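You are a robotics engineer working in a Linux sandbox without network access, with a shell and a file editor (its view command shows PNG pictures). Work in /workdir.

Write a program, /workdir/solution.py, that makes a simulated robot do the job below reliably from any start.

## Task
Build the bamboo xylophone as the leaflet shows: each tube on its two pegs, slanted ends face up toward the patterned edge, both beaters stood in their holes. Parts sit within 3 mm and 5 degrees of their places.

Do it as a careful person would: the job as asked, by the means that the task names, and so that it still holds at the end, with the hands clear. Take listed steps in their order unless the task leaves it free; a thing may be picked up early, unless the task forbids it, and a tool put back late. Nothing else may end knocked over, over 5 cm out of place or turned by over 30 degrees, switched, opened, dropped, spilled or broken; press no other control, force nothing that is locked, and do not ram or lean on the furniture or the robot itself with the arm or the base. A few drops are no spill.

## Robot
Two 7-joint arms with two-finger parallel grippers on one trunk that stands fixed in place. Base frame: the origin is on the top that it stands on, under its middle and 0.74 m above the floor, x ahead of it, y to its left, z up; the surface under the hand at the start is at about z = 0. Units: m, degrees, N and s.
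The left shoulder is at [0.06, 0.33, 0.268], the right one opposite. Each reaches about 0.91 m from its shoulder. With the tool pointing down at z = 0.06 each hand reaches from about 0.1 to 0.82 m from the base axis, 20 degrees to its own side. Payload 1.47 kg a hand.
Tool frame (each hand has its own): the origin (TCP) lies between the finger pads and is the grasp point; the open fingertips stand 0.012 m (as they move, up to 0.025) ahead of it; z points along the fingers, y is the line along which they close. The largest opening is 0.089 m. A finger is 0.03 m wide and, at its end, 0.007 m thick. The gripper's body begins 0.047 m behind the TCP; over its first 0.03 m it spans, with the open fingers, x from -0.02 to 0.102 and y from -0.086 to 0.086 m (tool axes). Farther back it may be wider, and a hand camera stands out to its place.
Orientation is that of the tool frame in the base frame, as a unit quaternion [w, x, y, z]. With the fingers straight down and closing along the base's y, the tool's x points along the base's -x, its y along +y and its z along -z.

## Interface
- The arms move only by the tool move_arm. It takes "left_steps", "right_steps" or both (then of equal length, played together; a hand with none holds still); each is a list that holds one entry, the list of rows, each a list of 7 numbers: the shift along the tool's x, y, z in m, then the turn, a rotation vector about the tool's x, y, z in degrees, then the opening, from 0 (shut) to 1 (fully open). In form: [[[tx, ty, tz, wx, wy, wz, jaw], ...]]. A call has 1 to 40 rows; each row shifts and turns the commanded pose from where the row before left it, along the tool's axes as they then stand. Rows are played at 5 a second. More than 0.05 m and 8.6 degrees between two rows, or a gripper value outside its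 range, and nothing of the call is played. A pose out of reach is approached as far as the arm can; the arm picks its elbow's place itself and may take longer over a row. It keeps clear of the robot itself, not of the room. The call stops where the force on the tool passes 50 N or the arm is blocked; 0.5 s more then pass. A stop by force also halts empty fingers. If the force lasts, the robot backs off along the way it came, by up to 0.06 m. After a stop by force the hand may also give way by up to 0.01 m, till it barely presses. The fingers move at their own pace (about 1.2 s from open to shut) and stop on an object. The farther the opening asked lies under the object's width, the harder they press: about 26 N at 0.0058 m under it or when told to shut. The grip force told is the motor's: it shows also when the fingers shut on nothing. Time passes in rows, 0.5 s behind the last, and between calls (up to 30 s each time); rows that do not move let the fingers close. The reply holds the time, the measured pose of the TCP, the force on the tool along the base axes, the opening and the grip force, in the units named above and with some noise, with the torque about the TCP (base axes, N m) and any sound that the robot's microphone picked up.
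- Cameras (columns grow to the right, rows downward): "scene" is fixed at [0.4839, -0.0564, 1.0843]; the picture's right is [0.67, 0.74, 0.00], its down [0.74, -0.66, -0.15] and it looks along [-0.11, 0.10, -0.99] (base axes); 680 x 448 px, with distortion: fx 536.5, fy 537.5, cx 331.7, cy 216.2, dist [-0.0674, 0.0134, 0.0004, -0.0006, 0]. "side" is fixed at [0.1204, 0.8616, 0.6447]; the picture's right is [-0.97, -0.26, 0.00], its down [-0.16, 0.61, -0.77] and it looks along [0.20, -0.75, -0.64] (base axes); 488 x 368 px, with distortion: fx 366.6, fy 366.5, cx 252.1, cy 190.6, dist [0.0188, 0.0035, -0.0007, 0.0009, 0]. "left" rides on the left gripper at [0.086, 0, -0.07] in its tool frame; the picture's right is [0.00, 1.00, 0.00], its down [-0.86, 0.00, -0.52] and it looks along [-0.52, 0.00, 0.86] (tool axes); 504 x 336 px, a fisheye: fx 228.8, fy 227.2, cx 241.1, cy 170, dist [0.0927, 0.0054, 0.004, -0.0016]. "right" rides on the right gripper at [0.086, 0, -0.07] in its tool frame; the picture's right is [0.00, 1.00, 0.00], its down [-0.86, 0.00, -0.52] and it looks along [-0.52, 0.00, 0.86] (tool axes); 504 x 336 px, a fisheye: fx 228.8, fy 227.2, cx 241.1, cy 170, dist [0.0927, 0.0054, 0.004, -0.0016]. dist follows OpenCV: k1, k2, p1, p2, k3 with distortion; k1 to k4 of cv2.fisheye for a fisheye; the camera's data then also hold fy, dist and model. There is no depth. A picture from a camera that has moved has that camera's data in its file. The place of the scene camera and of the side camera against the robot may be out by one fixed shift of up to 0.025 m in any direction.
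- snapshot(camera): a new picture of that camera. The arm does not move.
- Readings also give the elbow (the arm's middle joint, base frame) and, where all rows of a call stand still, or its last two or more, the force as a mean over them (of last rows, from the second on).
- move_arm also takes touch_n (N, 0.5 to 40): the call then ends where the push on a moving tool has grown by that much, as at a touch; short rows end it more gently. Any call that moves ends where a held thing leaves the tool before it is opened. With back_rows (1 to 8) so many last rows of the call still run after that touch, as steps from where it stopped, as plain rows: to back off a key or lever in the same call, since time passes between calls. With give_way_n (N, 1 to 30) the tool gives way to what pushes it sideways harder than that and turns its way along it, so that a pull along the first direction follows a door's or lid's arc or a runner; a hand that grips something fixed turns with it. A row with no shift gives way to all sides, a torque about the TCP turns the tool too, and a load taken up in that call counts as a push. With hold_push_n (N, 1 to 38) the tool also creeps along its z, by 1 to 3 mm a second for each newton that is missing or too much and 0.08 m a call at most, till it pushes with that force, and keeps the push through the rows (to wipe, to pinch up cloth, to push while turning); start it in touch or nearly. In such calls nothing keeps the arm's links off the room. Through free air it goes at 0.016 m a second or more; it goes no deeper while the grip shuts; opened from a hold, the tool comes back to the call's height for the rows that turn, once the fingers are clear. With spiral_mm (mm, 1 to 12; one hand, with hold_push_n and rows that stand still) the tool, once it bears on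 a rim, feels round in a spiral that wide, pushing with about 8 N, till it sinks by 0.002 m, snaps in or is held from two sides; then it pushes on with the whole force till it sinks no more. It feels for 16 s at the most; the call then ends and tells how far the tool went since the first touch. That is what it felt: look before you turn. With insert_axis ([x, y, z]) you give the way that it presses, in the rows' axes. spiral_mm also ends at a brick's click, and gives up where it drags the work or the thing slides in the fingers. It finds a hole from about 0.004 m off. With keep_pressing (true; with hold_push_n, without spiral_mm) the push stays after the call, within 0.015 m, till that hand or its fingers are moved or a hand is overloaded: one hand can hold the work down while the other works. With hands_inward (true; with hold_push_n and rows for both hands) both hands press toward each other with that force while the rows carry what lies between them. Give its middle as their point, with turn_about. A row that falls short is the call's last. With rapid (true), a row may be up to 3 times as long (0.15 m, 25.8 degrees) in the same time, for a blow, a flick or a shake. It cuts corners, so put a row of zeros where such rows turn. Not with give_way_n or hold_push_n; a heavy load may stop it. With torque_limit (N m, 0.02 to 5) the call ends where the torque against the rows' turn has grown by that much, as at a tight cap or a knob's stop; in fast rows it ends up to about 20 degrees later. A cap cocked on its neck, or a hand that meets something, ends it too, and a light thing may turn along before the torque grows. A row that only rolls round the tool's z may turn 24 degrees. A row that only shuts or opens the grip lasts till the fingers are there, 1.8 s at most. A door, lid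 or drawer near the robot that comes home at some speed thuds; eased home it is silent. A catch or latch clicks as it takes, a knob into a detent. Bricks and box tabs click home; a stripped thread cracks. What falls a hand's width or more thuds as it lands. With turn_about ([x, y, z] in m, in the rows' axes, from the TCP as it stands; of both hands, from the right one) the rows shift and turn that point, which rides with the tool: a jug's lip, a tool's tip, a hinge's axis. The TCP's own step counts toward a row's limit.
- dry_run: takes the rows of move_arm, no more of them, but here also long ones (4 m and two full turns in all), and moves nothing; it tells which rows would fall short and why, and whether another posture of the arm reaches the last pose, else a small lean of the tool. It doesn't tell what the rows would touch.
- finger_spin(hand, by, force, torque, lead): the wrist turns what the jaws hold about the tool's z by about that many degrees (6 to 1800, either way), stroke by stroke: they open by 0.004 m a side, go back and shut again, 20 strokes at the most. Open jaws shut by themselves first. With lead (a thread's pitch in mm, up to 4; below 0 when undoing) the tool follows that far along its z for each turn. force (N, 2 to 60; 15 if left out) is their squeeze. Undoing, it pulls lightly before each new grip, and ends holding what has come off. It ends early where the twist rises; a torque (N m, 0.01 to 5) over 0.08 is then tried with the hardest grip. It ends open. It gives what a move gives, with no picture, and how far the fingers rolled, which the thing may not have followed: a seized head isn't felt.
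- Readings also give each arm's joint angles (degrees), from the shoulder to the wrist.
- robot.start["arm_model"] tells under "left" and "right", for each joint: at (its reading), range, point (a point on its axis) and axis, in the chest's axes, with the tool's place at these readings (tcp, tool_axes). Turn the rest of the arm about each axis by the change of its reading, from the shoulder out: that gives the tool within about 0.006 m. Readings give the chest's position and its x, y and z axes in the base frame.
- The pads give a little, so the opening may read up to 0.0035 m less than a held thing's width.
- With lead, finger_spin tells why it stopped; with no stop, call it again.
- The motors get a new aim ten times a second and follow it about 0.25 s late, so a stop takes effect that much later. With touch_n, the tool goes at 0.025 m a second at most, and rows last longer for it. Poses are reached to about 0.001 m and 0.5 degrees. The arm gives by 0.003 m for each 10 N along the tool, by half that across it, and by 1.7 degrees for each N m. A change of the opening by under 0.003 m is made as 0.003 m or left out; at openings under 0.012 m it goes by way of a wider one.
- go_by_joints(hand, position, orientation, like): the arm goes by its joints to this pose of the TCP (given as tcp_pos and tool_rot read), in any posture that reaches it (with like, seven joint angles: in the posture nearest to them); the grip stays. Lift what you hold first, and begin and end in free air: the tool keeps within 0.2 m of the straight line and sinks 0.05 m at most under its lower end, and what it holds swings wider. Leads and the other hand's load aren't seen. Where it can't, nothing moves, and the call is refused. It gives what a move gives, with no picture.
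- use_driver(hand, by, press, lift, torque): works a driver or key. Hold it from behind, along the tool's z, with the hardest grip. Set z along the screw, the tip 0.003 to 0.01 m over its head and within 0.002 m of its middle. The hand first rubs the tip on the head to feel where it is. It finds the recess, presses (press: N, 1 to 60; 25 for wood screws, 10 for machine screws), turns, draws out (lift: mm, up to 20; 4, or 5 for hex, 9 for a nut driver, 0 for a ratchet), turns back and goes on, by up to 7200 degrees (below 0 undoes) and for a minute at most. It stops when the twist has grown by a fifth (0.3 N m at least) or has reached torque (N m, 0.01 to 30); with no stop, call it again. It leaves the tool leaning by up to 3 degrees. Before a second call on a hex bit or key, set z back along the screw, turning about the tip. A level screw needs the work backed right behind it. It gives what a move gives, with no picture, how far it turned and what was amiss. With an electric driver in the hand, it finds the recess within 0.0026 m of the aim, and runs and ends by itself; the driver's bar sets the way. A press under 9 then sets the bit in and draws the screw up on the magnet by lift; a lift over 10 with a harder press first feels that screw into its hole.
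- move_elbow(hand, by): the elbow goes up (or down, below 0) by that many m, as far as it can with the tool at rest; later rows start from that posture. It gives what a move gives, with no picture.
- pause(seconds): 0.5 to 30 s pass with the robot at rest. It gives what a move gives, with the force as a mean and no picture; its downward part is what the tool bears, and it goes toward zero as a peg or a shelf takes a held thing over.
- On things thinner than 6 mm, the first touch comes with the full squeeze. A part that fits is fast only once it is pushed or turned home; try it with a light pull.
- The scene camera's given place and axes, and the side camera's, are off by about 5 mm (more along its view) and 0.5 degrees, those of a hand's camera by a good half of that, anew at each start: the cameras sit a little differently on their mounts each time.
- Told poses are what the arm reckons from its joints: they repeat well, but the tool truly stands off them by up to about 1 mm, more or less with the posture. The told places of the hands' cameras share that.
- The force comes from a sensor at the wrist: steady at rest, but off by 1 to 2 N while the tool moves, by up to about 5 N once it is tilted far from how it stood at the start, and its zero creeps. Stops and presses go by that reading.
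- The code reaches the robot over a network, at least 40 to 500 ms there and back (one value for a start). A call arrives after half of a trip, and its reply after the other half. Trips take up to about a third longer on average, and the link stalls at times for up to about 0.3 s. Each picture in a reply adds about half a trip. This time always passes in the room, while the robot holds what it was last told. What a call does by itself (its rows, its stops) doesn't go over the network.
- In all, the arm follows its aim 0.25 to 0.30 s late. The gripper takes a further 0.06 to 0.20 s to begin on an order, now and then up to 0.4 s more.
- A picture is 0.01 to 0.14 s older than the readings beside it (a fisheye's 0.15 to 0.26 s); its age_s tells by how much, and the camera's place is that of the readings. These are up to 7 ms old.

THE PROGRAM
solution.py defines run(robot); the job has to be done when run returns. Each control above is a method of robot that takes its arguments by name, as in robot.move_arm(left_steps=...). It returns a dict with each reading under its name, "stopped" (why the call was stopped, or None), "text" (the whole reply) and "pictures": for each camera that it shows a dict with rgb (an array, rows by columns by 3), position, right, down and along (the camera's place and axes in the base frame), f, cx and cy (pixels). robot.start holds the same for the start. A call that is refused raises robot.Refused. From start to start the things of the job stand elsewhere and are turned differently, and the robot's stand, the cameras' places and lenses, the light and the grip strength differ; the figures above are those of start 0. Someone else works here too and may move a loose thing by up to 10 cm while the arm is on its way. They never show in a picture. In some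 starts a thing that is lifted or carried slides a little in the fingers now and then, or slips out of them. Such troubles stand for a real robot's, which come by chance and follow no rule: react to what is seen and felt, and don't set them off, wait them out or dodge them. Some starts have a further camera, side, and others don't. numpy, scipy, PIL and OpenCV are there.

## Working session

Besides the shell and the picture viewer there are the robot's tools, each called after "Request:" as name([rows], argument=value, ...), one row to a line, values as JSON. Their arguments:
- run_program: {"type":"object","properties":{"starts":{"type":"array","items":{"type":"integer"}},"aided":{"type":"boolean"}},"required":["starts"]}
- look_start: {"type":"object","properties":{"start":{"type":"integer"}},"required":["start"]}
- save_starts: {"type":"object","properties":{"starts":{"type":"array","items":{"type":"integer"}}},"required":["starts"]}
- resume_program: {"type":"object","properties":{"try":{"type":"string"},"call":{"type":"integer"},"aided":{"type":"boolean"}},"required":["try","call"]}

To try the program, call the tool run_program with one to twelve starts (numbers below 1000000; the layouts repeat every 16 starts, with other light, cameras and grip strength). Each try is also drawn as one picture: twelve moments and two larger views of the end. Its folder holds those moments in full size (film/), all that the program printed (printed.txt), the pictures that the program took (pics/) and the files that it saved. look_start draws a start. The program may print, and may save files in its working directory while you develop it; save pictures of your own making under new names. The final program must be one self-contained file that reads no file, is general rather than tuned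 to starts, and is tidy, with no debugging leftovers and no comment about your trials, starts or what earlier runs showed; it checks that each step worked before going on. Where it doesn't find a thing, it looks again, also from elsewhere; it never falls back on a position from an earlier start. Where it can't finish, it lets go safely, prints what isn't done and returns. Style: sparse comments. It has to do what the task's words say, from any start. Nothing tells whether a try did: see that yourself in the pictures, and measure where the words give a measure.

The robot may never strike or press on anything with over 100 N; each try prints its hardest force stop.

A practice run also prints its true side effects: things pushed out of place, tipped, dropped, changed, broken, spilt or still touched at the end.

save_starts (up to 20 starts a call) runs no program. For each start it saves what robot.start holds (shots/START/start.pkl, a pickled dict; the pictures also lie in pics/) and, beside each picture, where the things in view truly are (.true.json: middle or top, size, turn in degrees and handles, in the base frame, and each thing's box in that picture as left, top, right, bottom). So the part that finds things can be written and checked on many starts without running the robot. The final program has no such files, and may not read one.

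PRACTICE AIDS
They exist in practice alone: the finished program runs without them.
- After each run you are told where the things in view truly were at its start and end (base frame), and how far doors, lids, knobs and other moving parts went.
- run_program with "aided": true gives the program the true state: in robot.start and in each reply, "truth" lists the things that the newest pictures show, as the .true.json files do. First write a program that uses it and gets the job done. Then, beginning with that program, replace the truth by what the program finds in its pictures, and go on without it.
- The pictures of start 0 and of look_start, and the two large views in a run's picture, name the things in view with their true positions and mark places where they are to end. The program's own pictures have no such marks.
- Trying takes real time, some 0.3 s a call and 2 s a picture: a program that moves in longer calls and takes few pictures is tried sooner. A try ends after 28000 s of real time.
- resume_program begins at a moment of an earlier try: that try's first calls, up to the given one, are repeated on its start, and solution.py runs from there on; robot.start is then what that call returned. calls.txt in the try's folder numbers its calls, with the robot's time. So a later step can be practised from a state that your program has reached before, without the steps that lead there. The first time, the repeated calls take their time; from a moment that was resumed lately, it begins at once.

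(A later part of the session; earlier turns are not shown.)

```bash
cd /workdir && sed 's/\[pic [^]]*\]//g' runs/014_start11/dev.txt | grep -v -E 'options|base board|at pick' | cut -c1-130 | sed 's/stopped in.*/stop/; s/^ *//'
```

```text
plan True right [ -0.    0.   16.2 180.    0.  180. ] 0.04 [ 29.04 -19.26   1.17 112.86   1.62  87.15 -61.  ] [ 46.9   30.05  2
check beater 1 [ 0.29  0.43 -0.38  0.01 -0.17 -2.35] [0.42 0.89 0.  ]
TRUE - est [2.59 0.13 2.45] tilt 2 est 3.6 [0.004, 0.122] [0.376, -0.136, 0.063]
check beater 1 [ 0.05  0.11 -0.19  0.   -0.02 -0.23] [0.26 0.89 0.  ]
TRUE - est [2.7  0.19 2.64] tilt 2 est 3.9 [0.004, 0.122] [0.376, -0.136, 0.063]
gripped 0.016 [ 0.  -0.4  1.5] [ 0.12  0.19  0.39 -0.16  0.33 -0.12]
held [-1.05  0.12  1.03  0.04  9.09 -2.21] [0.18 0.8  0.56] 0.016
TRUE - est [ 2.68 -8.64  0.72] tilt 3 est 11.8 [0.039, 0.158] [0.376, -0.135, 0.099]
held [ 1.81 -0.12 -1.46  0.04 -9.42  2.91] [0.84 0.8  0.67] 0.016
TRUE - est [-1.5   1.02  3.03] tilt 10 est 10.0 [0.035, 0.155] [0.329, 0.205, 0.095]
align [19.6   4.29 29.98  0.21 -9.59  2.77]
held [-0.33  0.22  0.37  0.   -0.33 -0.29] [0.87 0.73 0.56] 0.016
TRUE - est [-1.1   1.17  2.72] tilt 0 est 0.5 [0.028, 0.146] [0.322, 0.211, 0.087]
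align [-0.16 -0.49 21.07 -0.24 -0.44 -0.23]
down 0.0 0.0 [-0.26  0.79 10.96] [ 0.  -0.4  1.7] stop
held [-0.24  0.05  0.21  0.   -0.08 -0.22] [0.85 0.8  0.33] 0.016
TRUE - est [-0.35  0.63  2.61] tilt 1 est 0.1 [0.018, 0.136] [0.323, 0.211, 0.077]
align [-0.91 -0.06 11.46  0.4  -0.12 -0.09]
down 0.0 0.0 [ 0.01 -0.33 -2.44] [-0.1 -0.5  1.8] stop
held [-0.39  0.06  0.5   0.   -2.92 -0.16] [0.82 0.8  0.44] 0.016
TRUE - est [-2.53  2.71  1.93] tilt 1 est 3.1 [0.004, 0.122] [0.323, 0.21, 0.063]
align [ 6.11 -0.46 -1.84 -0.22 -3.03 -0.23]
check beater 1 [ 7.51  1.57 -0.01  0.   -0.14 -0.76] [0.85 0.89 0.33]
TRUE - est [ 3.19 -3.48  0.01] tilt 6 est 0.0 [0.003, 0.123] [0.327, 0.206, 0.063]
plan True right [  0.    0.   16.2  90.    0.  180. ] 0.07 [ 34.66 -25.02  -0.75 117.16   2.1   91.    33.  ] [47.77 33.75 16.0
check beater 2 [ 3.51 -2.1  -0.04 -0.01  1.4  -0.99] [0.49 0.89 0.  ]
TRUE - est [2.82 0.32 2.19] tilt 3 est 5.2 [0.004, 0.123] [0.325, -0.139, 0.063]
check beater 2 [-0.1   0.23 -0.07 -0.02  0.89  0.51] [0.51 0.89 0.  ]
TRUE - est [ 2.15 -0.62  2.28] tilt 3 est 5.1 [0.004, 0.123] [0.325, -0.139, 0.063]
gripped 0.016 [-0.1 -0.3  1.3] [ 0.16 -0.64  0.06  0.04 -0.01  0.07]
held [ 0.48  0.02 -0.58  0.02  4.8   0.33] [0.69 0.8  0.44] 0.016
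TRUE - est [-0.86  0.3   2.86] tilt 3 est 2.3 [0.039, 0.158] [0.326, -0.14, 0.098]
held [ 0.33  0.14 -0.25  0.01 -2.47 -0.3 ] [0.84 0.67 0.67] 0.016
TRUE - est [1.36 1.02 2.59] tilt 2 est 2.6 [0.035, 0.154] [0.372, 0.206, 0.094]
align [-0.65 -5.79 28.55 -0.37  0.31 -2.54]
held [-0.03 -0.12  0.   -0.   -0.08  0.1 ] [0.87 0.8  0.67] 0.016
TRUE - est [0.65 0.82 2.43] tilt 1 est 0.2 [0.026, 0.145] [0.373, 0.208, 0.085]
align [-0.33 -0.07 19.67  0.07 -0.19  0.05]
down 0.0 0.0 [-0.26  0.46 -2.73] [-0.1 -0.4  1.6] stop
held [-0.06 -0.13  0.04 -0.01 -3.56  0.19] [0.87 0.8  0.56] 0.016
TRUE - est [2.61 3.04 2.7 ] tilt 0 est 3.5 [0.004, 0.122] [0.373, 0.208, 0.063]
align [-0.32 -7.25 -2.68  0.34 -0.41 -3.51]
check beater 2 [-0.9   2.47 -0.29  0.01 -0.36 -3.22] [0.85 0.81 0.67]
TRUE - est [ 0.56  1.35 -0.11] tilt 0 est 0.0 [0.004, 0.122] [0.374, 0.208, 0.063]
plan True left [  0.    0.   16.2  45.    0.  180. ] 0.3 [ 25.03 -35.63  -0.25 125.2   -0.15  90.45  22.  ] [ 25.   -31.79  -0.
check beater 1 [ -1.73 -11.09   0.04   0.02   0.62   3.94] [0.28 0.   0.33]
TRUE - est [ 4.5  -3.12 -0.12] tilt 7 est 0.0 [0.003, 0.123] [0.328, 0.206, 0.063]
check beater 1 [12.72  4.14 -0.68  0.06  0.74  7.69] [0.74 0.89 0.  ]
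TRUE - est [-11.91  -1.74   0.08] tilt 7 est 7.7 [0.003, 0.123] [0.328, 0.206, 0.063]
gripped 0.0155 [-0.3 -0.4  0. ] [ 0.05  0.35  0.06 -0.06 -0.    0.  ]
held [  3.1    0.01  -3.38   0.01 -10.62   0.94] [0.82 0.8  0.44] 0.0155
TRUE - est [ 1.22 -0.54  3.15] tilt 7 est 7.6 [0.038, 0.157] [0.328, 0.204, 0.097]
held [ 0.25 -0.17 -0.36  0.    0.08  0.11] [0.84 0.8  0.67] 0.0155
TRUE - est [1.41 0.37 4.02] tilt 1 est 0.3 [0.037, 0.155] [0.325, 0.209, 0.096]
align [ 1.31 -0.27 29.06  0.44 -0.24 -0.08]
held [ 0.21 -0.05 -0.27 -0.    0.03 -0.01] [0.82 0.79 0.56] 0.0155
TRUE - est [ 0.89 -0.79  3.9 ] tilt 0 est 0.2 [0.028, 0.146] [0.324, 0.209, 0.087]
align [ 0.26 -0.49 20.22 -0.04 -0.14  0.06]
down 0.0 0.0 [ 0.08 -0.07  9.42] [-0.3  0.1 -0.1] stop
held [ 0.   -0.01 -0.02  0.   -0.48 -0.32] [0.82 0.8  0.33] 0.0155
TRUE - est [ 1.51 -0.32  4.52] tilt 0 est 0.4 [0.018, 0.136] [0.325, 0.21, 0.077]
align [-0.56  0.17  9.75 -0.05  0.44 -0.04]
down 0.0 0.0 [-0.29  0.22  8.05] [-0.2 -0.1 -0.2] stop
held [-0.03  0.02  0.02  0.   -0.3  -0.04] [0.84 0.8  0.67] 0.0155
TRUE - est [ 1.47 -0.49  4.09] tilt 0 est 0.6 [0.016, 0.134] [0.324, 0.21, 0.075]
align [-1.75 -0.78  8.11 -0.03  0.59 -0.31]
down 0.0013 0.0 [-0.48  0.06 -2.9 ] [-0.2  0.1  0.1] None
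held [-0.13 -0.26  0.15  0.   -1.74 -0.11] [0.84 0.8  0.56] 0.0155
TRUE - est [ 2.25 -0.51  3.93] tilt 1 est 1.4 [0.005, 0.123] [0.323, 0.21, 0.064]
align [-3.48 -2.7  -2.72 -0.01  1.06 -0.95]
check beater 1 [ 0.87  1.   -0.13 -0.   -0.06  0.22] [0.85 0.89 0.  ]
TRUE - est [0.47 0.11 0.19] tilt 0 est 0.0 [0.004, 0.122] [0.324, 0.21, 0.063]
plan True left [  0.    0.   16.2  45.    0.  180. ] 0.0 [ 20.83 -26.69   0.45 119.02   0.18  87.68  18.  ] [ 20.85 -20.94   0.
off [-1.03 -0.9  -1.93  0.04  0.42 -0.13] None
check beater 2 [ 0.86  1.78  0.03 -0.   -0.09  0.34] [0.78 0.89 0.  ]
TRUE - est [-1.64  0.23  0.17] tilt 0 est 0.4 [0.004, 0.122] [0.374, 0.208, 0.063]
check beater 2 [ 0.52  0.44 -0.13  0.   -0.08 -0.31] [0.74 0.89 0.  ]
TRUE - est [-2.16  0.56  0.29] tilt 0 est 0.2 [0.004, 0.122] [0.374, 0.208, 0.063]
gripped 0.0155 [ 0.1 -0.1  0.1] [-0.11 -0.36 -0.29 -0.02 -0.13 -0.27]
held [-6.51  0.15  7.46 -0.   -2.81 -0.01] [0.84 0.77 0.62] 0.0155
TRUE - est [-5.76  0.46 -7.35] tilt 0 est 2.7 [0.039, 0.157] [0.374, 0.208, 0.098]
held [-0.55 -0.04  0.21  0.   -0.18 -0.01] [0.85 0.43 0.62] 0.0155
TRUE - est [-5.47  0.56 -7.6 ] tilt 2 est 0.4 [0.025, 0.144] [0.368, 0.208, 0.084]
align [-0.44  0.18 28.75 -0.15  0.41 -0.08]
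held [-0.58  0.03  0.72  0.   -1.23 -0.06] [0.82 0.43 0.62] 0.0155
TRUE - est [-6.   -0.18 -8.49] tilt 2 est 1.1 [0.018, 0.136] [0.367, 0.207, 0.077]
align [-1.33 -0.85 22.73 -0.07  1.   -0.58]
off [ 1.71  0.41 -4.66 -0.04  0.15 -0.01] None
down 0.0 0.0 [ 1.05 -0.26 22.77] [-0.7 -0.1  1.1] stop
held [-0.45 -0.11  0.66  0.   -1.66 -0.24] [0.84 0.38 0.62] 0.0155
TRUE - est [-7.41  0.03 -9.32] tilt 1 est 1.7 [0.018, 0.136] [0.365, 0.207, 0.077]
align [-2.06 -2.08 23.63  0.01  1.28 -1.16]
off [ 1.74  0.54 -5.49 -0.01 -0.01  0.25] None
down 0.0 0.0 [ 0.35 -0.15 23.65] [-0.3 -0.1  0.6] stop
held [-0.34  0.08  0.67  0.   -1.84 -0.04] [0.84 0.38 0.62] 0.0155
TRUE - est [-6.34  0.73 -9.76] tilt 1 est 1.9 [0.018, 0.136] [0.365, 0.208, 0.077]
align [-3.21 -2.51 23.92 -0.04  1.53 -1.07]
off [ 1.83  0.27 -5.67  0.03  0.24 -0.19] None
down 0.0013 0.0 [ 0.85 -0.06 23.77] [ 0.1 -0.1  0.1] stop
held [-0.23 -0.04  0.4   0.   -2.21 -0.2 ] [0.84 0.38 0.62] 0.0155
TRUE - est [ -6.58   0.14 -10.37] tilt 0 est 2.3 [0.018, 0.136] [0.363, 0.208, 0.077]
align [-4.86 -4.15 24.51  0.05  1.63 -1.63]
off [ 2.38  0.07 -6.    0.04  0.33  0.08] None
down -0.0013 0.0 [ 0.03  0.25 24.31] [-0.3  0.1  0.4] stop
held [-1.66  0.03 -2.54  0.   -5.7  -0.17] [0.91 0.36 0.62] 0.0155
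TRUE - est [-6.12 -0.4  -7.86] tilt 2 est 5.6 [0.018, 0.136] [0.364, 0.208, 0.077]
align [-7.74 -5.89 22.24 -0.01  4.04 -3.88]
off [ 0.84 -0.52 -4.49  0.33  0.06  0.02] None
down 0.0 0.0013 [-0.15  0.72 22.54] [0.  0.3 0.6] stop
held [ 2.34 -0.12  0.69  0.01 -3.05 -0.23] [0.76 0.46 0.62] 0.0155
TRUE - est [-4.27  0.28 -9.18] tilt 2 est 2.9 [0.018, 0.136] [0.363, 0.207, 0.077]
align [-6.73 -7.06 23.36 -0.33  2.26 -1.81]
off [ 2.09  1.77 -4.69 -0.25 -0.09  0.05] None
down 0.0 -0.0013 [ 0.4  -0.89 22.95] [0.5 0.4 0.8] stop
held [ 3.3   0.33  0.75  0.   -3.91  0.15] [0.42 0.31 0.62] 0.0155
TRUE - est [-2.22  0.25 -9.78] tilt 5 est 4.1 [0.017, 0.137] [0.364, 0.207, 0.077]
align [-7.76 -9.26 24.    0.11  2.61 -3.2 ]
off [ 2.58  0.64 -4.77  0.14 -0.49 -0.2 ] None
down 0.0026 0.0 [ 0.43 -0.17 23.41] [0.3 0.3 0.4] stop
held [ -0.21  -0.17 -12.04   0.01  -6.66   0.38] [0.   0.79 0.62] 0.0155
TRUE - est [0.36 0.17 2.14] tilt 7 est 7.3 [0.017, 0.137] [0.364, 0.208, 0.077]
align [-12.74 -12.71  12.53  -0.27   4.96  -5.33]
down -0.0026 0.0 [-1.35 -0.06 -1.66] [0.1 1.  0.3] stop
held [ 1.79 -0.19 -5.36 -0.02  8.08  0.29] [0.74 0.73 0.  ] 0.0155
TRUE - est [-5.77  0.31  6.81] tilt 1 est 7.5 [0.004, 0.122] [0.374, 0.207, 0.063]
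align [10.25 10.25 -6.17 -0.04 -5.34  5.23]
check beater 2 [-2.04 -1.88 -0.   -0.    0.01  0.02] [0.   0.11 0.  ]
TRUE - est [4.53 0.02 0.11] tilt 6 est 0.0 [0.003, 0.123] [0.378, 0.207, 0.063]
plan True left [  0.    0.   16.2  90.    0.  180. ] 0.0 [ 24.   -35.71   0.33 125.25   0.2   90.45  66.  ] [ 24.04 -31.86   0.
check beater 1 [ 0.19  2.07 -0.18 -0.    0.03 -2.66] [0.84 0.89 0.67]
TRUE - est [0.63 0.55 0.24] tilt 0 est 2.7 [0.004, 0.122] [0.324, 0.21, 0.063]
check beater 1 [-0.07  0.59 -0.54 -0.    0.02 -1.18] [0.85 0.89 0.44]
TRUE - est [1.09 0.84 0.75] tilt 0 est 3.8 [0.004, 0.122] [0.324, 0.21, 0.063]
gripped 0.016 [-0.1 -0.4  0.5] [ 0.43 -0.16  0.47 -0.    0.19  0.  ]
held [ 1.92 -0.28 -2.59  0.01  3.19  0.36] [0.84 0.79 0.67] 0.016
TRUE - est [-0.05  0.52  2.91] tilt 0 est 0.9 [0.039, 0.157] [0.323, 0.21, 0.098]
held [ 0.54 -0.   -0.52 -0.    0.25 -0.04] [0.82 0.8  0.67] 0.016
TRUE - est [0.41 1.06 3.78] tilt 1 est 0.3 [0.036, 0.154] [0.324, 0.211, 0.095]
align [-0.23  0.44 28.52  0.06 -0.13  0.25]
held [ 0.5  -0.01 -0.39 -0.   -0.18  0.01] [0.84 0.8  0.67] 0.016
TRUE - est [0.91 1.51 3.97] tilt 1 est 0.2 [0.028, 0.146] [0.324, 0.211, 0.087]
align [-0.11 -0.26 20.16 -0.04 -0.14  0.05]
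down 0.0 0.0 [ 0.02 -0.01  9.96] [ 0.1 -0.6  0.5] stop
held [ 0.28  0.01 -0.21  0.   -0.07 -0.11] [0.84 0.8  0.67] 0.016
TRUE - est [1.53 0.86 4.18] tilt 1 est 0.1 [0.018, 0.136] [0.325, 0.21, 0.077]
align [ 0.2  -0.38 10.17 -0.02 -0.02  0.01]
down 0.0 0.0 [ 0.19  0.33 10.17] [-0.3 -0.5  0.8] stop
held [ 0.01  0.01 -0.    0.   -0.02 -0.16] [0.84 0.8  0.67] 0.016
TRUE - est [1.24 1.08 4.18] tilt 1 est 0.1 [0.018, 0.136] [0.325, 0.211, 0.077]
align [-0.54  0.21 10.2   0.06  0.14 -0.  ]
down 0.0013 0.0 [ 0.09 -0.02 -3.8 ] [ 0.3 -0.5  0.5] stop
held [ 1.   -0.03 -0.95  0.   -3.57 -0.08] [0.84 0.81 0.67] 0.016
TRUE - est [4.41 4.07 5.03] tilt 0 est 3.6 [0.004, 0.122] [0.324, 0.21, 0.063]
align [-0.5  -9.04 -4.48 -0.03  0.23 -3.57]
check beater 1 [-0.47  2.81 -0.41  0.   -0.08 -3.7 ] [0.85 0.89 0.67]
TRUE - est [0.44 0.84 0.44] tilt 0 est 0.0 [0.004, 0.122] [0.324, 0.21, 0.063]
plan True left [  0.    0.   16.2  45.    0.  180. ] 0.0 [ 20.52 -26.69   0.7  119.04   0.35  87.62  18.  ] [ 20.56 -20.91   0.
check beater 2 [-4.01 -3.55  0.18 -0.   -0.06  0.78] [0.46 0.15 0.62]
TRUE - est [4.51 0.57 0.42] tilt 6 est 0.0 [0.003, 0.123] [0.378, 0.207, 0.063]
check beater 2 [ 0.45 -0.96  0.18 -0.   -0.08  2.15] [0.46 0.15 0.  ]
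TRUE - est [4.51 0.57 0.42] tilt 6 est 0.0 [0.003, 0.123] [0.378, 0.207, 0.063]
gripped 0.0155 [-0.3 -0.5  0.6] [ 0.25  0.36 -0.02  0.07  0.1   0.05]
held [-8.21 -0.15 -5.07  0.01 -5.52 -0.51] [0.84 0.53 0.62] 0.0155
TRUE - est [ 2.59 -0.2   5.54] tilt 5 est 5.5 [0.038, 0.157] [0.379, 0.207, 0.098]
held [-0.52  0.07  0.76 -0.    0.02 -0.02] [0.84 0.6  0.62] 0.0155
TRUE - est [ 1.   -0.26  4.06] tilt 0 est 0.1 [0.037, 0.155] [0.375, 0.206, 0.096]
align [ 0.81 -0.22 28.97  0.05 -0.07 -0.01]
held [-0.35 -0.09  0.39 -0.   -0.33  0.11] [0.84 0.8  0.62] 0.0155
TRUE - est [ 1.2  -0.06  3.49] tilt 0 est 0.4 [0.028, 0.147] [0.375, 0.207, 0.087]
align [-0.26 -0.11 20.53  0.2   0.17 -0.4 ]
down 0.0 0.0 [-0.18  0.21  9.51] [-0.1  0.1  0.1] stop
held [-0.16  0.03  0.31  0.   -0.22 -0.01] [0.84 0.8  0.38] 0.0155
TRUE - est [ 1.21 -0.01  3.87] tilt 1 est 0.1 [0.018, 0.136] [0.375, 0.207, 0.077]
align [-1.44 -0.88  9.6  -0.09  0.17  0.11]
down 0.0 0.0 [-0.25 -0.75  9.8 ] [-0.2  0.2  0.6] stop
held [-0.17 -0.03  0.14 -0.   -0.33  0.01] [0.84 0.8  0.62] 0.0155
TRUE - est [ 0.94 -0.24  3.42] tilt 0 est 0.4 [0.018, 0.136] [0.376, 0.206, 0.077]
align [ 0.65  0.02 10.56  0.16  0.32 -0.21]
down 0.0013 0.0 [-0.27  0.59 -3.87] [-0.1 -0.1  0.6] stop
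held [-0.53  0.05  0.87  0.   -2.01 -0.15] [0.84 0.73 0.62] 0.0155
TRUE - est [ 2.06 -0.23  3.01] tilt 0 est 2.4 [0.004, 0.122] [0.373, 0.207, 0.063]
align [-3.93 -4.47 -2.95  0.16  1.52 -1.84]
check beater 2 [-3.52 -3.98  0.14 -0.01 -0.23  1.18] [0.29 0.11 0.56]
TRUE - est [3.73 0.84 0.  ] tilt 6 est 0.0 [0.003, 0.123] [0.378, 0.208, 0.063]
```

```bash
cd /workdir && ls && wc -l p*.py && cat mk.sh && cat p1_geom.py
```

```text
b1.py
b2.py
b3.py
b4.py
bak
c1.py
devlib.py
dv.py
e1.py
e10.py
e11.py
e12.py
e13.py
e14.py
e15.py
e16.py
e17.py
e18.py
e19.py
e2.py
e3.py
e4.py
e5.py
e6.py
e7.py
e8.py
e9.py
ed.py
fit0.py
fix5r.npy
fix5r2.npy
geo.py
hs.py
kin.py
l1.py
lay.py
mk.sh
mkstate.py
p1_geom.py
p2_vision.py
p3_motion.py
p4_job.py
p4_old.py
p5_dev.py
pics
pt.py
pv.py
rs.py
runs
shots
sm.py
solution.py
start0
sv.py
t1.py
t2.py
t3.py
t4.py
t5.py
t6.py
truth.py
v
zm.py
   272 p1_geom.py
   386 p2_vision.py
   259 p3_motion.py
   624 p4_job.py
   434 p4_old.py
    72 p5_dev.py
    43 pt.py
     9 pv.py
  2099 total
#!/bin/bash
# mk.sh: dev build; mk.sh final: clean build
cd /workdir
if [ "$1" = final ]; then cat p1_geom.py p2_vision.py p3_motion.py p4_job.py | grep -v '#D$' > solution.py
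else cat p1_geom.py p2_vision.py p3_motion.py p4_job.py p5_dev.py > solution.py; fi
python3 -c "import ast;ast.parse(open('solution.py').read())"
"""Builds the bamboo xylophone: two trestles, eight tubes and two beaters, guided by the hand cameras."""
from copy import copy
from itertools import islice, product

import cv2
import numpy as np
from numpy.linalg import inv, norm
from scipy.spatial import cKDTree
from scipy.spatial.transform import Rotation

# Lengths are in m and angles in degrees; a pose is a 4 x 4 matrix.
X, Y, Z = np.eye(3)
TABLE = np.array([[-0.05, -0.9], [0.75, 0.9]])
RANDOM = np.random.default_rng(0)


def unit(v):
    return v / np.maximum(norm(v, axis=-1, keepdims=True), 1e-12)


def dot(a, b):
    return (a * b).sum(-1)


def shift(vector):
    pose = np.zeros(np.shape(vector)[:-1] + (4, 4)) + np.eye(4)
    pose[..., :3, 3] = vector
    return pose


def turn(vector):
    pose = np.zeros(np.shape(vector)[:-1] + (4, 4)) + np.eye(4)
    pose[..., :3, :3] = Rotation.from_rotvec(vector, degrees=True).as_matrix()
    return pose


def frame(origin, x, z):
    z = unit(z)
    y = unit(np.cross(z, x))
    pose = shift(origin)
    pose[:3, :3] = np.c_[np.cross(y, z), y, z]
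    return pose


def apply(pose, points):
    return np.asarray(points) @ pose[:3, :3].T + pose[:3, 3]


def rotvec(pose):
    return Rotation.from_matrix(pose[:3, :3]).as_rotvec(degrees=True)


def heading(pose):
    """The turn about the vertical, read from the x axis or, if that stands upright, from the y axis."""
    if abs(pose[2, 0]) < 0.9:
        return np.degrees(np.arctan2(pose[1, 0], pose[0, 0]))
    return np.degrees(np.arctan2(-pose[0, 1], pose[1, 1]))


def tilt(pose):
    return np.degrees(np.arccos(np.clip(pose[2, 2], -1, 1)))


def wrap(angle):
    return (angle + 180) % 360 - 180


def gap(a, b):
    return norm(a[:3, 3] - b[:3, 3]), norm(rotvec(inv(a) @ b))


def grid(*axes):
    return np.stack(np.meshgrid(*axes, indexing='ij'), -1).reshape(-1, len(axes)).astype(float)


def between(a, b, step):
    count = max(int(np.ceil(norm(np.subtract(b, a)) / step)), 1)
    return np.array(a) + (np.arange(count)[:, None] + 0.5) / count * np.subtract(b, a)


def downward(position, yaw, pitch=0):
    """A tool pose with the fingers down and the camera on the side that yaw points away from."""
    return shift(position) @ turn(Z * yaw) @ turn(Y * (180 - pitch))


# ---------------------------------------------------------------- the parts

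# Against the table's grey: log brightness, log red / green, log green / blue, and their spreads.
COLOURS = {
    'pink': (0.24, 0.34, -0.21, 0.35, 0.13, 0.11), 'purple': (-0.30, 0.34, -0.69, 0.4, 0.14, 0.17),
    'blue': (-0.34, -0.42, -0.58, 0.4, 0.16, 0.16), 'teal': (-0.32, -0.76, -0.08, 0.4, 0.22, 0.12),
    'green': (-0.39, -0.57, 0.43, 0.4, 0.18, 0.16), 'yellow': (0.09, 0.09, 0.80, 0.35, 0.11, 0.17),
    'orange': (-0.21, 0.48, 0.56, 0.35, 0.11, 0.14), 'red': (-0.50, 0.97, 0.03, 0.4, 0.2, 0.12),
    'bamboo': (0.05, 0.10, 0.27, 0.28, 0.08, 0.09), 'rail': (-0.65, 0.24, 0.21, 0.3, 0.1, 0.1),
    'board': (-0.62, 0.28, -0.01, 0.28, 0.16, 0.07), 'dark': (-1.25, 0.04, 0.05, 0.35, 0.1, 0.12),
    'grey': (-0.05, 0.0, 0.0, 0.35, 0.06, 0.06), 'hole': (-1.7, 0.1, 0.15, 0.55, 0.5, 0.5)}
NAMES = list(COLOURS)
PALETTE = np.array(list(COLOURS.values()))

TUBE_RADIUS, BORE = 0.009, 0.0065
SLANT, SLANT_START = 1.2, -0.0065
BOARD_TOP = 0.018
LEG_HOLES = [[(-0.06955, side * 0.03135), (0.06955, side * 0.04778)] for side in (1, -1)]
BEATER_HOLES = [(-0.127, 0.025), (-0.127, -0.025)]
PEG_X = (np.arange(8) - 3.5) * 0.0282
PEG_TIP = 0.0775 + 0.008 * np.arange(8)
CUSHION = 0.0569 + 0.008 * np.arange(8)
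RAIL = 0.0768
TRESTLE_FOOT = 0.006
BEATER_FOOT, BEATER_HEAD = 0.004, 0.116
LEAFLET_TOP = np.array([0, 0.054, 0.263])


class Shape:
    """A part's model: outlines to fit, coloured spots to search for, and balls to keep clear of."""

    def __init__(self, centre, colour=None, spine=X):
        self.centre, self.colour, self.spine = centre, colour, unit(spine)
        self.rods, self.marks, self.spots, self.balls = np.zeros((0, 8)), np.zeros((0, 17)), np.zeros((0, 5)), np.zeros((0, 4))

    def add(self, table, *columns):
        count = len(columns[0])
        columns = [np.broadcast_to(c, (count, 3) if np.ndim(c) else (count, 1)) for c in columns]
        setattr(self, table, np.vstack([getattr(self, table), np.hstack(columns)]))

    def spot(self, points, colour, weight):
        self.add('spots', np.reshape(points, (-1, 3)), NAMES.index(colour), weight / (np.size(points) / 3))

    def mark(self, points, along, out, colour, face, other=0 * Z, group=0):
        """An edge with the colour inside it. It shows where just one of its two faces does."""
        self.add('marks', points, along, out, face, other, NAMES.index(colour), group)

    def rod(self, a, b, radius, colour):
        self.add('rods', [a], b, radius, NAMES.index(colour))
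        self.add('balls', between(a, b, max(radius, 0.006)), radius)

    def rim(self, centre, axis, radius, colour, kind, count=16, group=0):
        angle = (np.arange(count)[:, None] + 0.5) * 2 * np.pi / count
        side = unit(np.cross(axis, Y))
        radial = np.cos(angle) * side + np.sin(angle) * np.cross(axis, side)
        out, face, other = {'hole': (radial, axis, 0 * Z), 'paint': (axis, radial, 0 * Z),
                            'end': (axis + radial, axis, radial)}[kind]
        self.mark(centre + radius * radial, np.cross(axis, radial), out, colour, face, other, group)

    def slab(self, half_x, half_y, colour):
        for out, along, far, half in ((X, Y, half_x, half_y), (Y, X, half_y, half_x)):
            for side in (1, -1):
                middle = side * far * out + BOARD_TOP * Z
                edge = between(middle - (half - 0.005) * along, middle + (half - 0.005) * along, 0.008)
                self.mark(edge, along, side * out, colour, Z, side * out)
                self.spot(edge[::3] - side * 0.007 * out, colour, 0.15)
                self.spot(edge[::3] + side * 0.022 * out, colour, -0.2)
        self.spot(grid(np.linspace(-0.7, 0.7, 5) * half_x, [-half_y / 2, 0, half_y / 2], [BOARD_TOP]), colour, 0.4)
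        self.add('balls', grid(*[np.linspace(0.008 - h, h - 0.008, int(h / 0.007)) for h in (half_x, half_y)], [0.009]), 0.009)


def board_shape():
    shape = Shape(BOARD_TOP * Z, 'board')
    shape.slab(0.14, 0.075, 'board')
    for hole, radius in zip(LEG_HOLES[0] + LEG_HOLES[1] + BEATER_HOLES, [0.0046] * 4 + [0.0037] * 2):
        shape.rim(np.r_[hole, BOARD_TOP], Z, radius, 'hole', 'hole', group=1)
    return shape


def stand_shape():
    shape = Shape(BOARD_TOP * Z, 'bamboo')
    shape.slab(0.125, 0.0425, 'bamboo')
    return shape


def trestle_shape():
    """x runs from the low end to the high one; z = 0 is the table when the trestle is seated."""
    slope = X + Z * 8 / 28.2
    shape = Shape(RAIL * Z, 'rail', slope)
    ends = RAIL * Z - 0.1078 * slope, RAIL * Z + 0.1078 * slope
    shape.rod(*ends, 0.0058, 'rail')
    for end, side in zip(ends, (-1, 1)):
        shape.rim(end, unit(side * slope), 0.0058, 'rail', 'end', 12)
    for x in (-0.07, 0.07):
        shape.rod((x, 0, BOARD_TOP + 0.004), RAIL * Z + x * slope - 0.008 * Z, 0.0063, 'rail')
        shape.add('balls', [(x, 0, TRESTLE_FOOT + 0.004), (x, 0, BOARD_TOP)], 0.004)
        shape.spot(between((x, 0, 0.025), RAIL * Z + x * slope, 0.02), 'rail', 0.05)
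    for x, top, tip in zip(PEG_X, CUSHION, PEG_TIP):
        shape.rod((x, 0, top + 0.002), (x, 0, tip - 0.003), 0.002, 'bamboo')
        shape.rim(np.array([x, 0, top]), Z, 0.0053, 'dark', 'end', 16, group=1)
        shape.spot([x, 0, top - 0.002], 'dark', 0.03)
        shape.spot([x, 0, tip - 0.008], 'bamboo', 0.02)
    middle = between(*ends, 0.01)
    shape.spot(middle, 'rail', 0.7)
    shape.spot(np.vstack([middle[::2] + 0.014 * Y, middle[::2] - 0.014 * Y]), 'rail', -0.5)
    shape.spot([ends[0] - 0.012 * slope, ends[1] + 0.012 * slope], 'rail', -0.1)
    shape.feet = grid([-0.07, 0.07], [0], [TRESTLE_FOOT])
    return shape


def beater_shape():
    shape = Shape(BEATER_HEAD * Z, 'red', Z)
    shape.rod((BEATER_FOOT + 0.003) * Z, (BEATER_HEAD - 0.006) * Z, 0.00275, 'bamboo')
    shape.rod((BEATER_HEAD - 0.005) * Z, (BEATER_HEAD + 0.005) * Z, 0.0079, 'red')
    for side in (1, -1):
        shape.rim((BEATER_HEAD + side * 0.006) * Z, side * Z, 0.0079, 'red', 'end', 24, group=1)
    shape.rim(BEATER_FOOT * Z, -Z, 0.002, 'bamboo', 'end', 12, group=2)
    shape.spot(grid([-0.003, 0.003], [-0.003, 0.003], [BEATER_HEAD]), 'red', 0.6)
    shape.spot(grid([-0.015, 0.015], [-0.015, 0.015], [BEATER_HEAD]), 'red', -1)
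    stick = between(0.022 * Z, 0.1 * Z, 0.008)
    shape.spot(stick, 'bamboo', 0.6)
    shape.spot(stick[::2, None] + grid([-0.006, 0.006], [-0.006, 0.006], [0]), 'bamboo', -0.5)
    shape.feet = np.array([BEATER_FOOT * Z])
    return shape


def tube_shape(index):
    """x points to the slanted end and z to the side that its cut faces."""
    colour, r, band = NAMES[index], TUBE_RADIUS, 0.013
    shape = Shape(0 * Z, colour)
    half = 0.055 + 0.006 * index
    holes = np.array([X, -X]) * (0.0281 + 0.00328 * index)
    shape.rod(-half * X, -band * X, r, 'bamboo')
    shape.rod(-band * X, band * X, r, colour)
    shape.rod(band * X, (half - 0.016) * X, r, 'bamboo')
    shape.add('balls', [(half - 0.008) * X], r)
    for side in (1, -1):
        shape.rim(side * band * X, side * X, r, colour, 'paint', 24)
    shape.rim(-half * X, -X, r, 'bamboo', 'end', 24, group=2)

    angle = (np.arange(16) + 0.5) * np.pi / 8
    c, s = np.cos(angle), np.sin(angle)
    for hole, side in product(holes, (1, -1)):
        z = side * np.sqrt(r ** 2 - (0.0026 * s) ** 2)
        shape.mark(hole + np.c_[0.0026 * c, 0.0026 * s, z], np.c_[-s, c, 0 * c], np.c_[c, s, 0 * c], 'hole', side * Z, group=1)

    angle = (np.arange(32) + 0.5) * np.pi / 16
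    radial = np.c_[0 * angle, np.cos(angle), np.sin(angle)]
    cut = np.where(radial[:, 2:] * r > SLANT_START, unit(X + SLANT * Z), X)
    edge = r * radial + X * (half - SLANT * np.maximum(r * radial[:, 2:] - SLANT_START, 0))
    shape.mark(edge, np.cross(cut, radial), cut + radial, 'bamboo', cut, radial, group=2)
    cut, radial = cut[radial[:, 2] > 0.2], radial[radial[:, 2] > 0.2]
    edge = BORE * radial + X * (half - SLANT * (BORE * radial[:, 2:] - SLANT_START))
    shape.mark(edge, np.cross(cut, radial), radial - SLANT * X * radial[:, 2:], 'hole', cut, group=2)

    body = np.vstack([between(side * 0.018 * X, side * (half - 0.012) * X, 0.012) for side in (1, -1)])
    shape.spot(grid([-0.009, 0, 0.009], [-0.005, 0.005], [0.003]), colour, 0.5)
    shape.spot(np.vstack([body + 0.005 * Y, body - 0.005 * Y]), 'bamboo', 0.5)
    shape.spot(grid([-0.019, 0.019], [0], [0.003]), colour, -0.3)
    shape.spot(grid([0], [-0.014, 0.014], [0]), colour, -0.3)
    shape.spot(np.vstack([body + 0.014 * Y, body - 0.014 * Y]), 'bamboo', -0.3)
    shape.feet = holes - r * Z
    return shape


def leaflet_shape():
    """A sheet that leans on two struts. It is only an obstacle."""
    shape = Shape(0 * Z)
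    foot, top, half = -0.0965 * Y, LEAFLET_TOP, 0.21 * X
    for a, b in ((foot - half, foot + half), (top - half, top + half), (foot - half, top - half), (foot + half, top + half)):
        shape.mark(np.linspace(a, b, 16)[1:-1], unit(b - a), 0 * Z, 'grey', 0 * Z)
    for u, v in grid(np.linspace(-1, 1, 22), np.linspace(0, 1, 16)):
        shape.add('balls', [u * half + foot + v * (top - foot)], 0.017)
    for side, y, z in grid([-1, 1], np.arange(-0.08, 0.08, 0.02), np.arange(0, 0.19, 0.02)):
        if z <= min(1.75 * (y + 0.0965), 2.5 * (0.075 - y)):
            shape.add('balls', [(side * 0.125, y, z)], 0.017)
    return shape


def combined(base, members):
    """One shape to search for, made of a base and the parts on it (pairs of shape and pose on the base)."""
    shape = Shape(base.centre, base.colour)
    shape.spots = np.vstack([base.spots] + [np.c_[apply(pose, s.spots[:, :3]), s.spots[:, 3:]] * (1, 1, 1, 1, 0.3) for s, pose in members])
    shape.spots[:, 4] /= 1 + 0.3 * len(members)
    return shape
```

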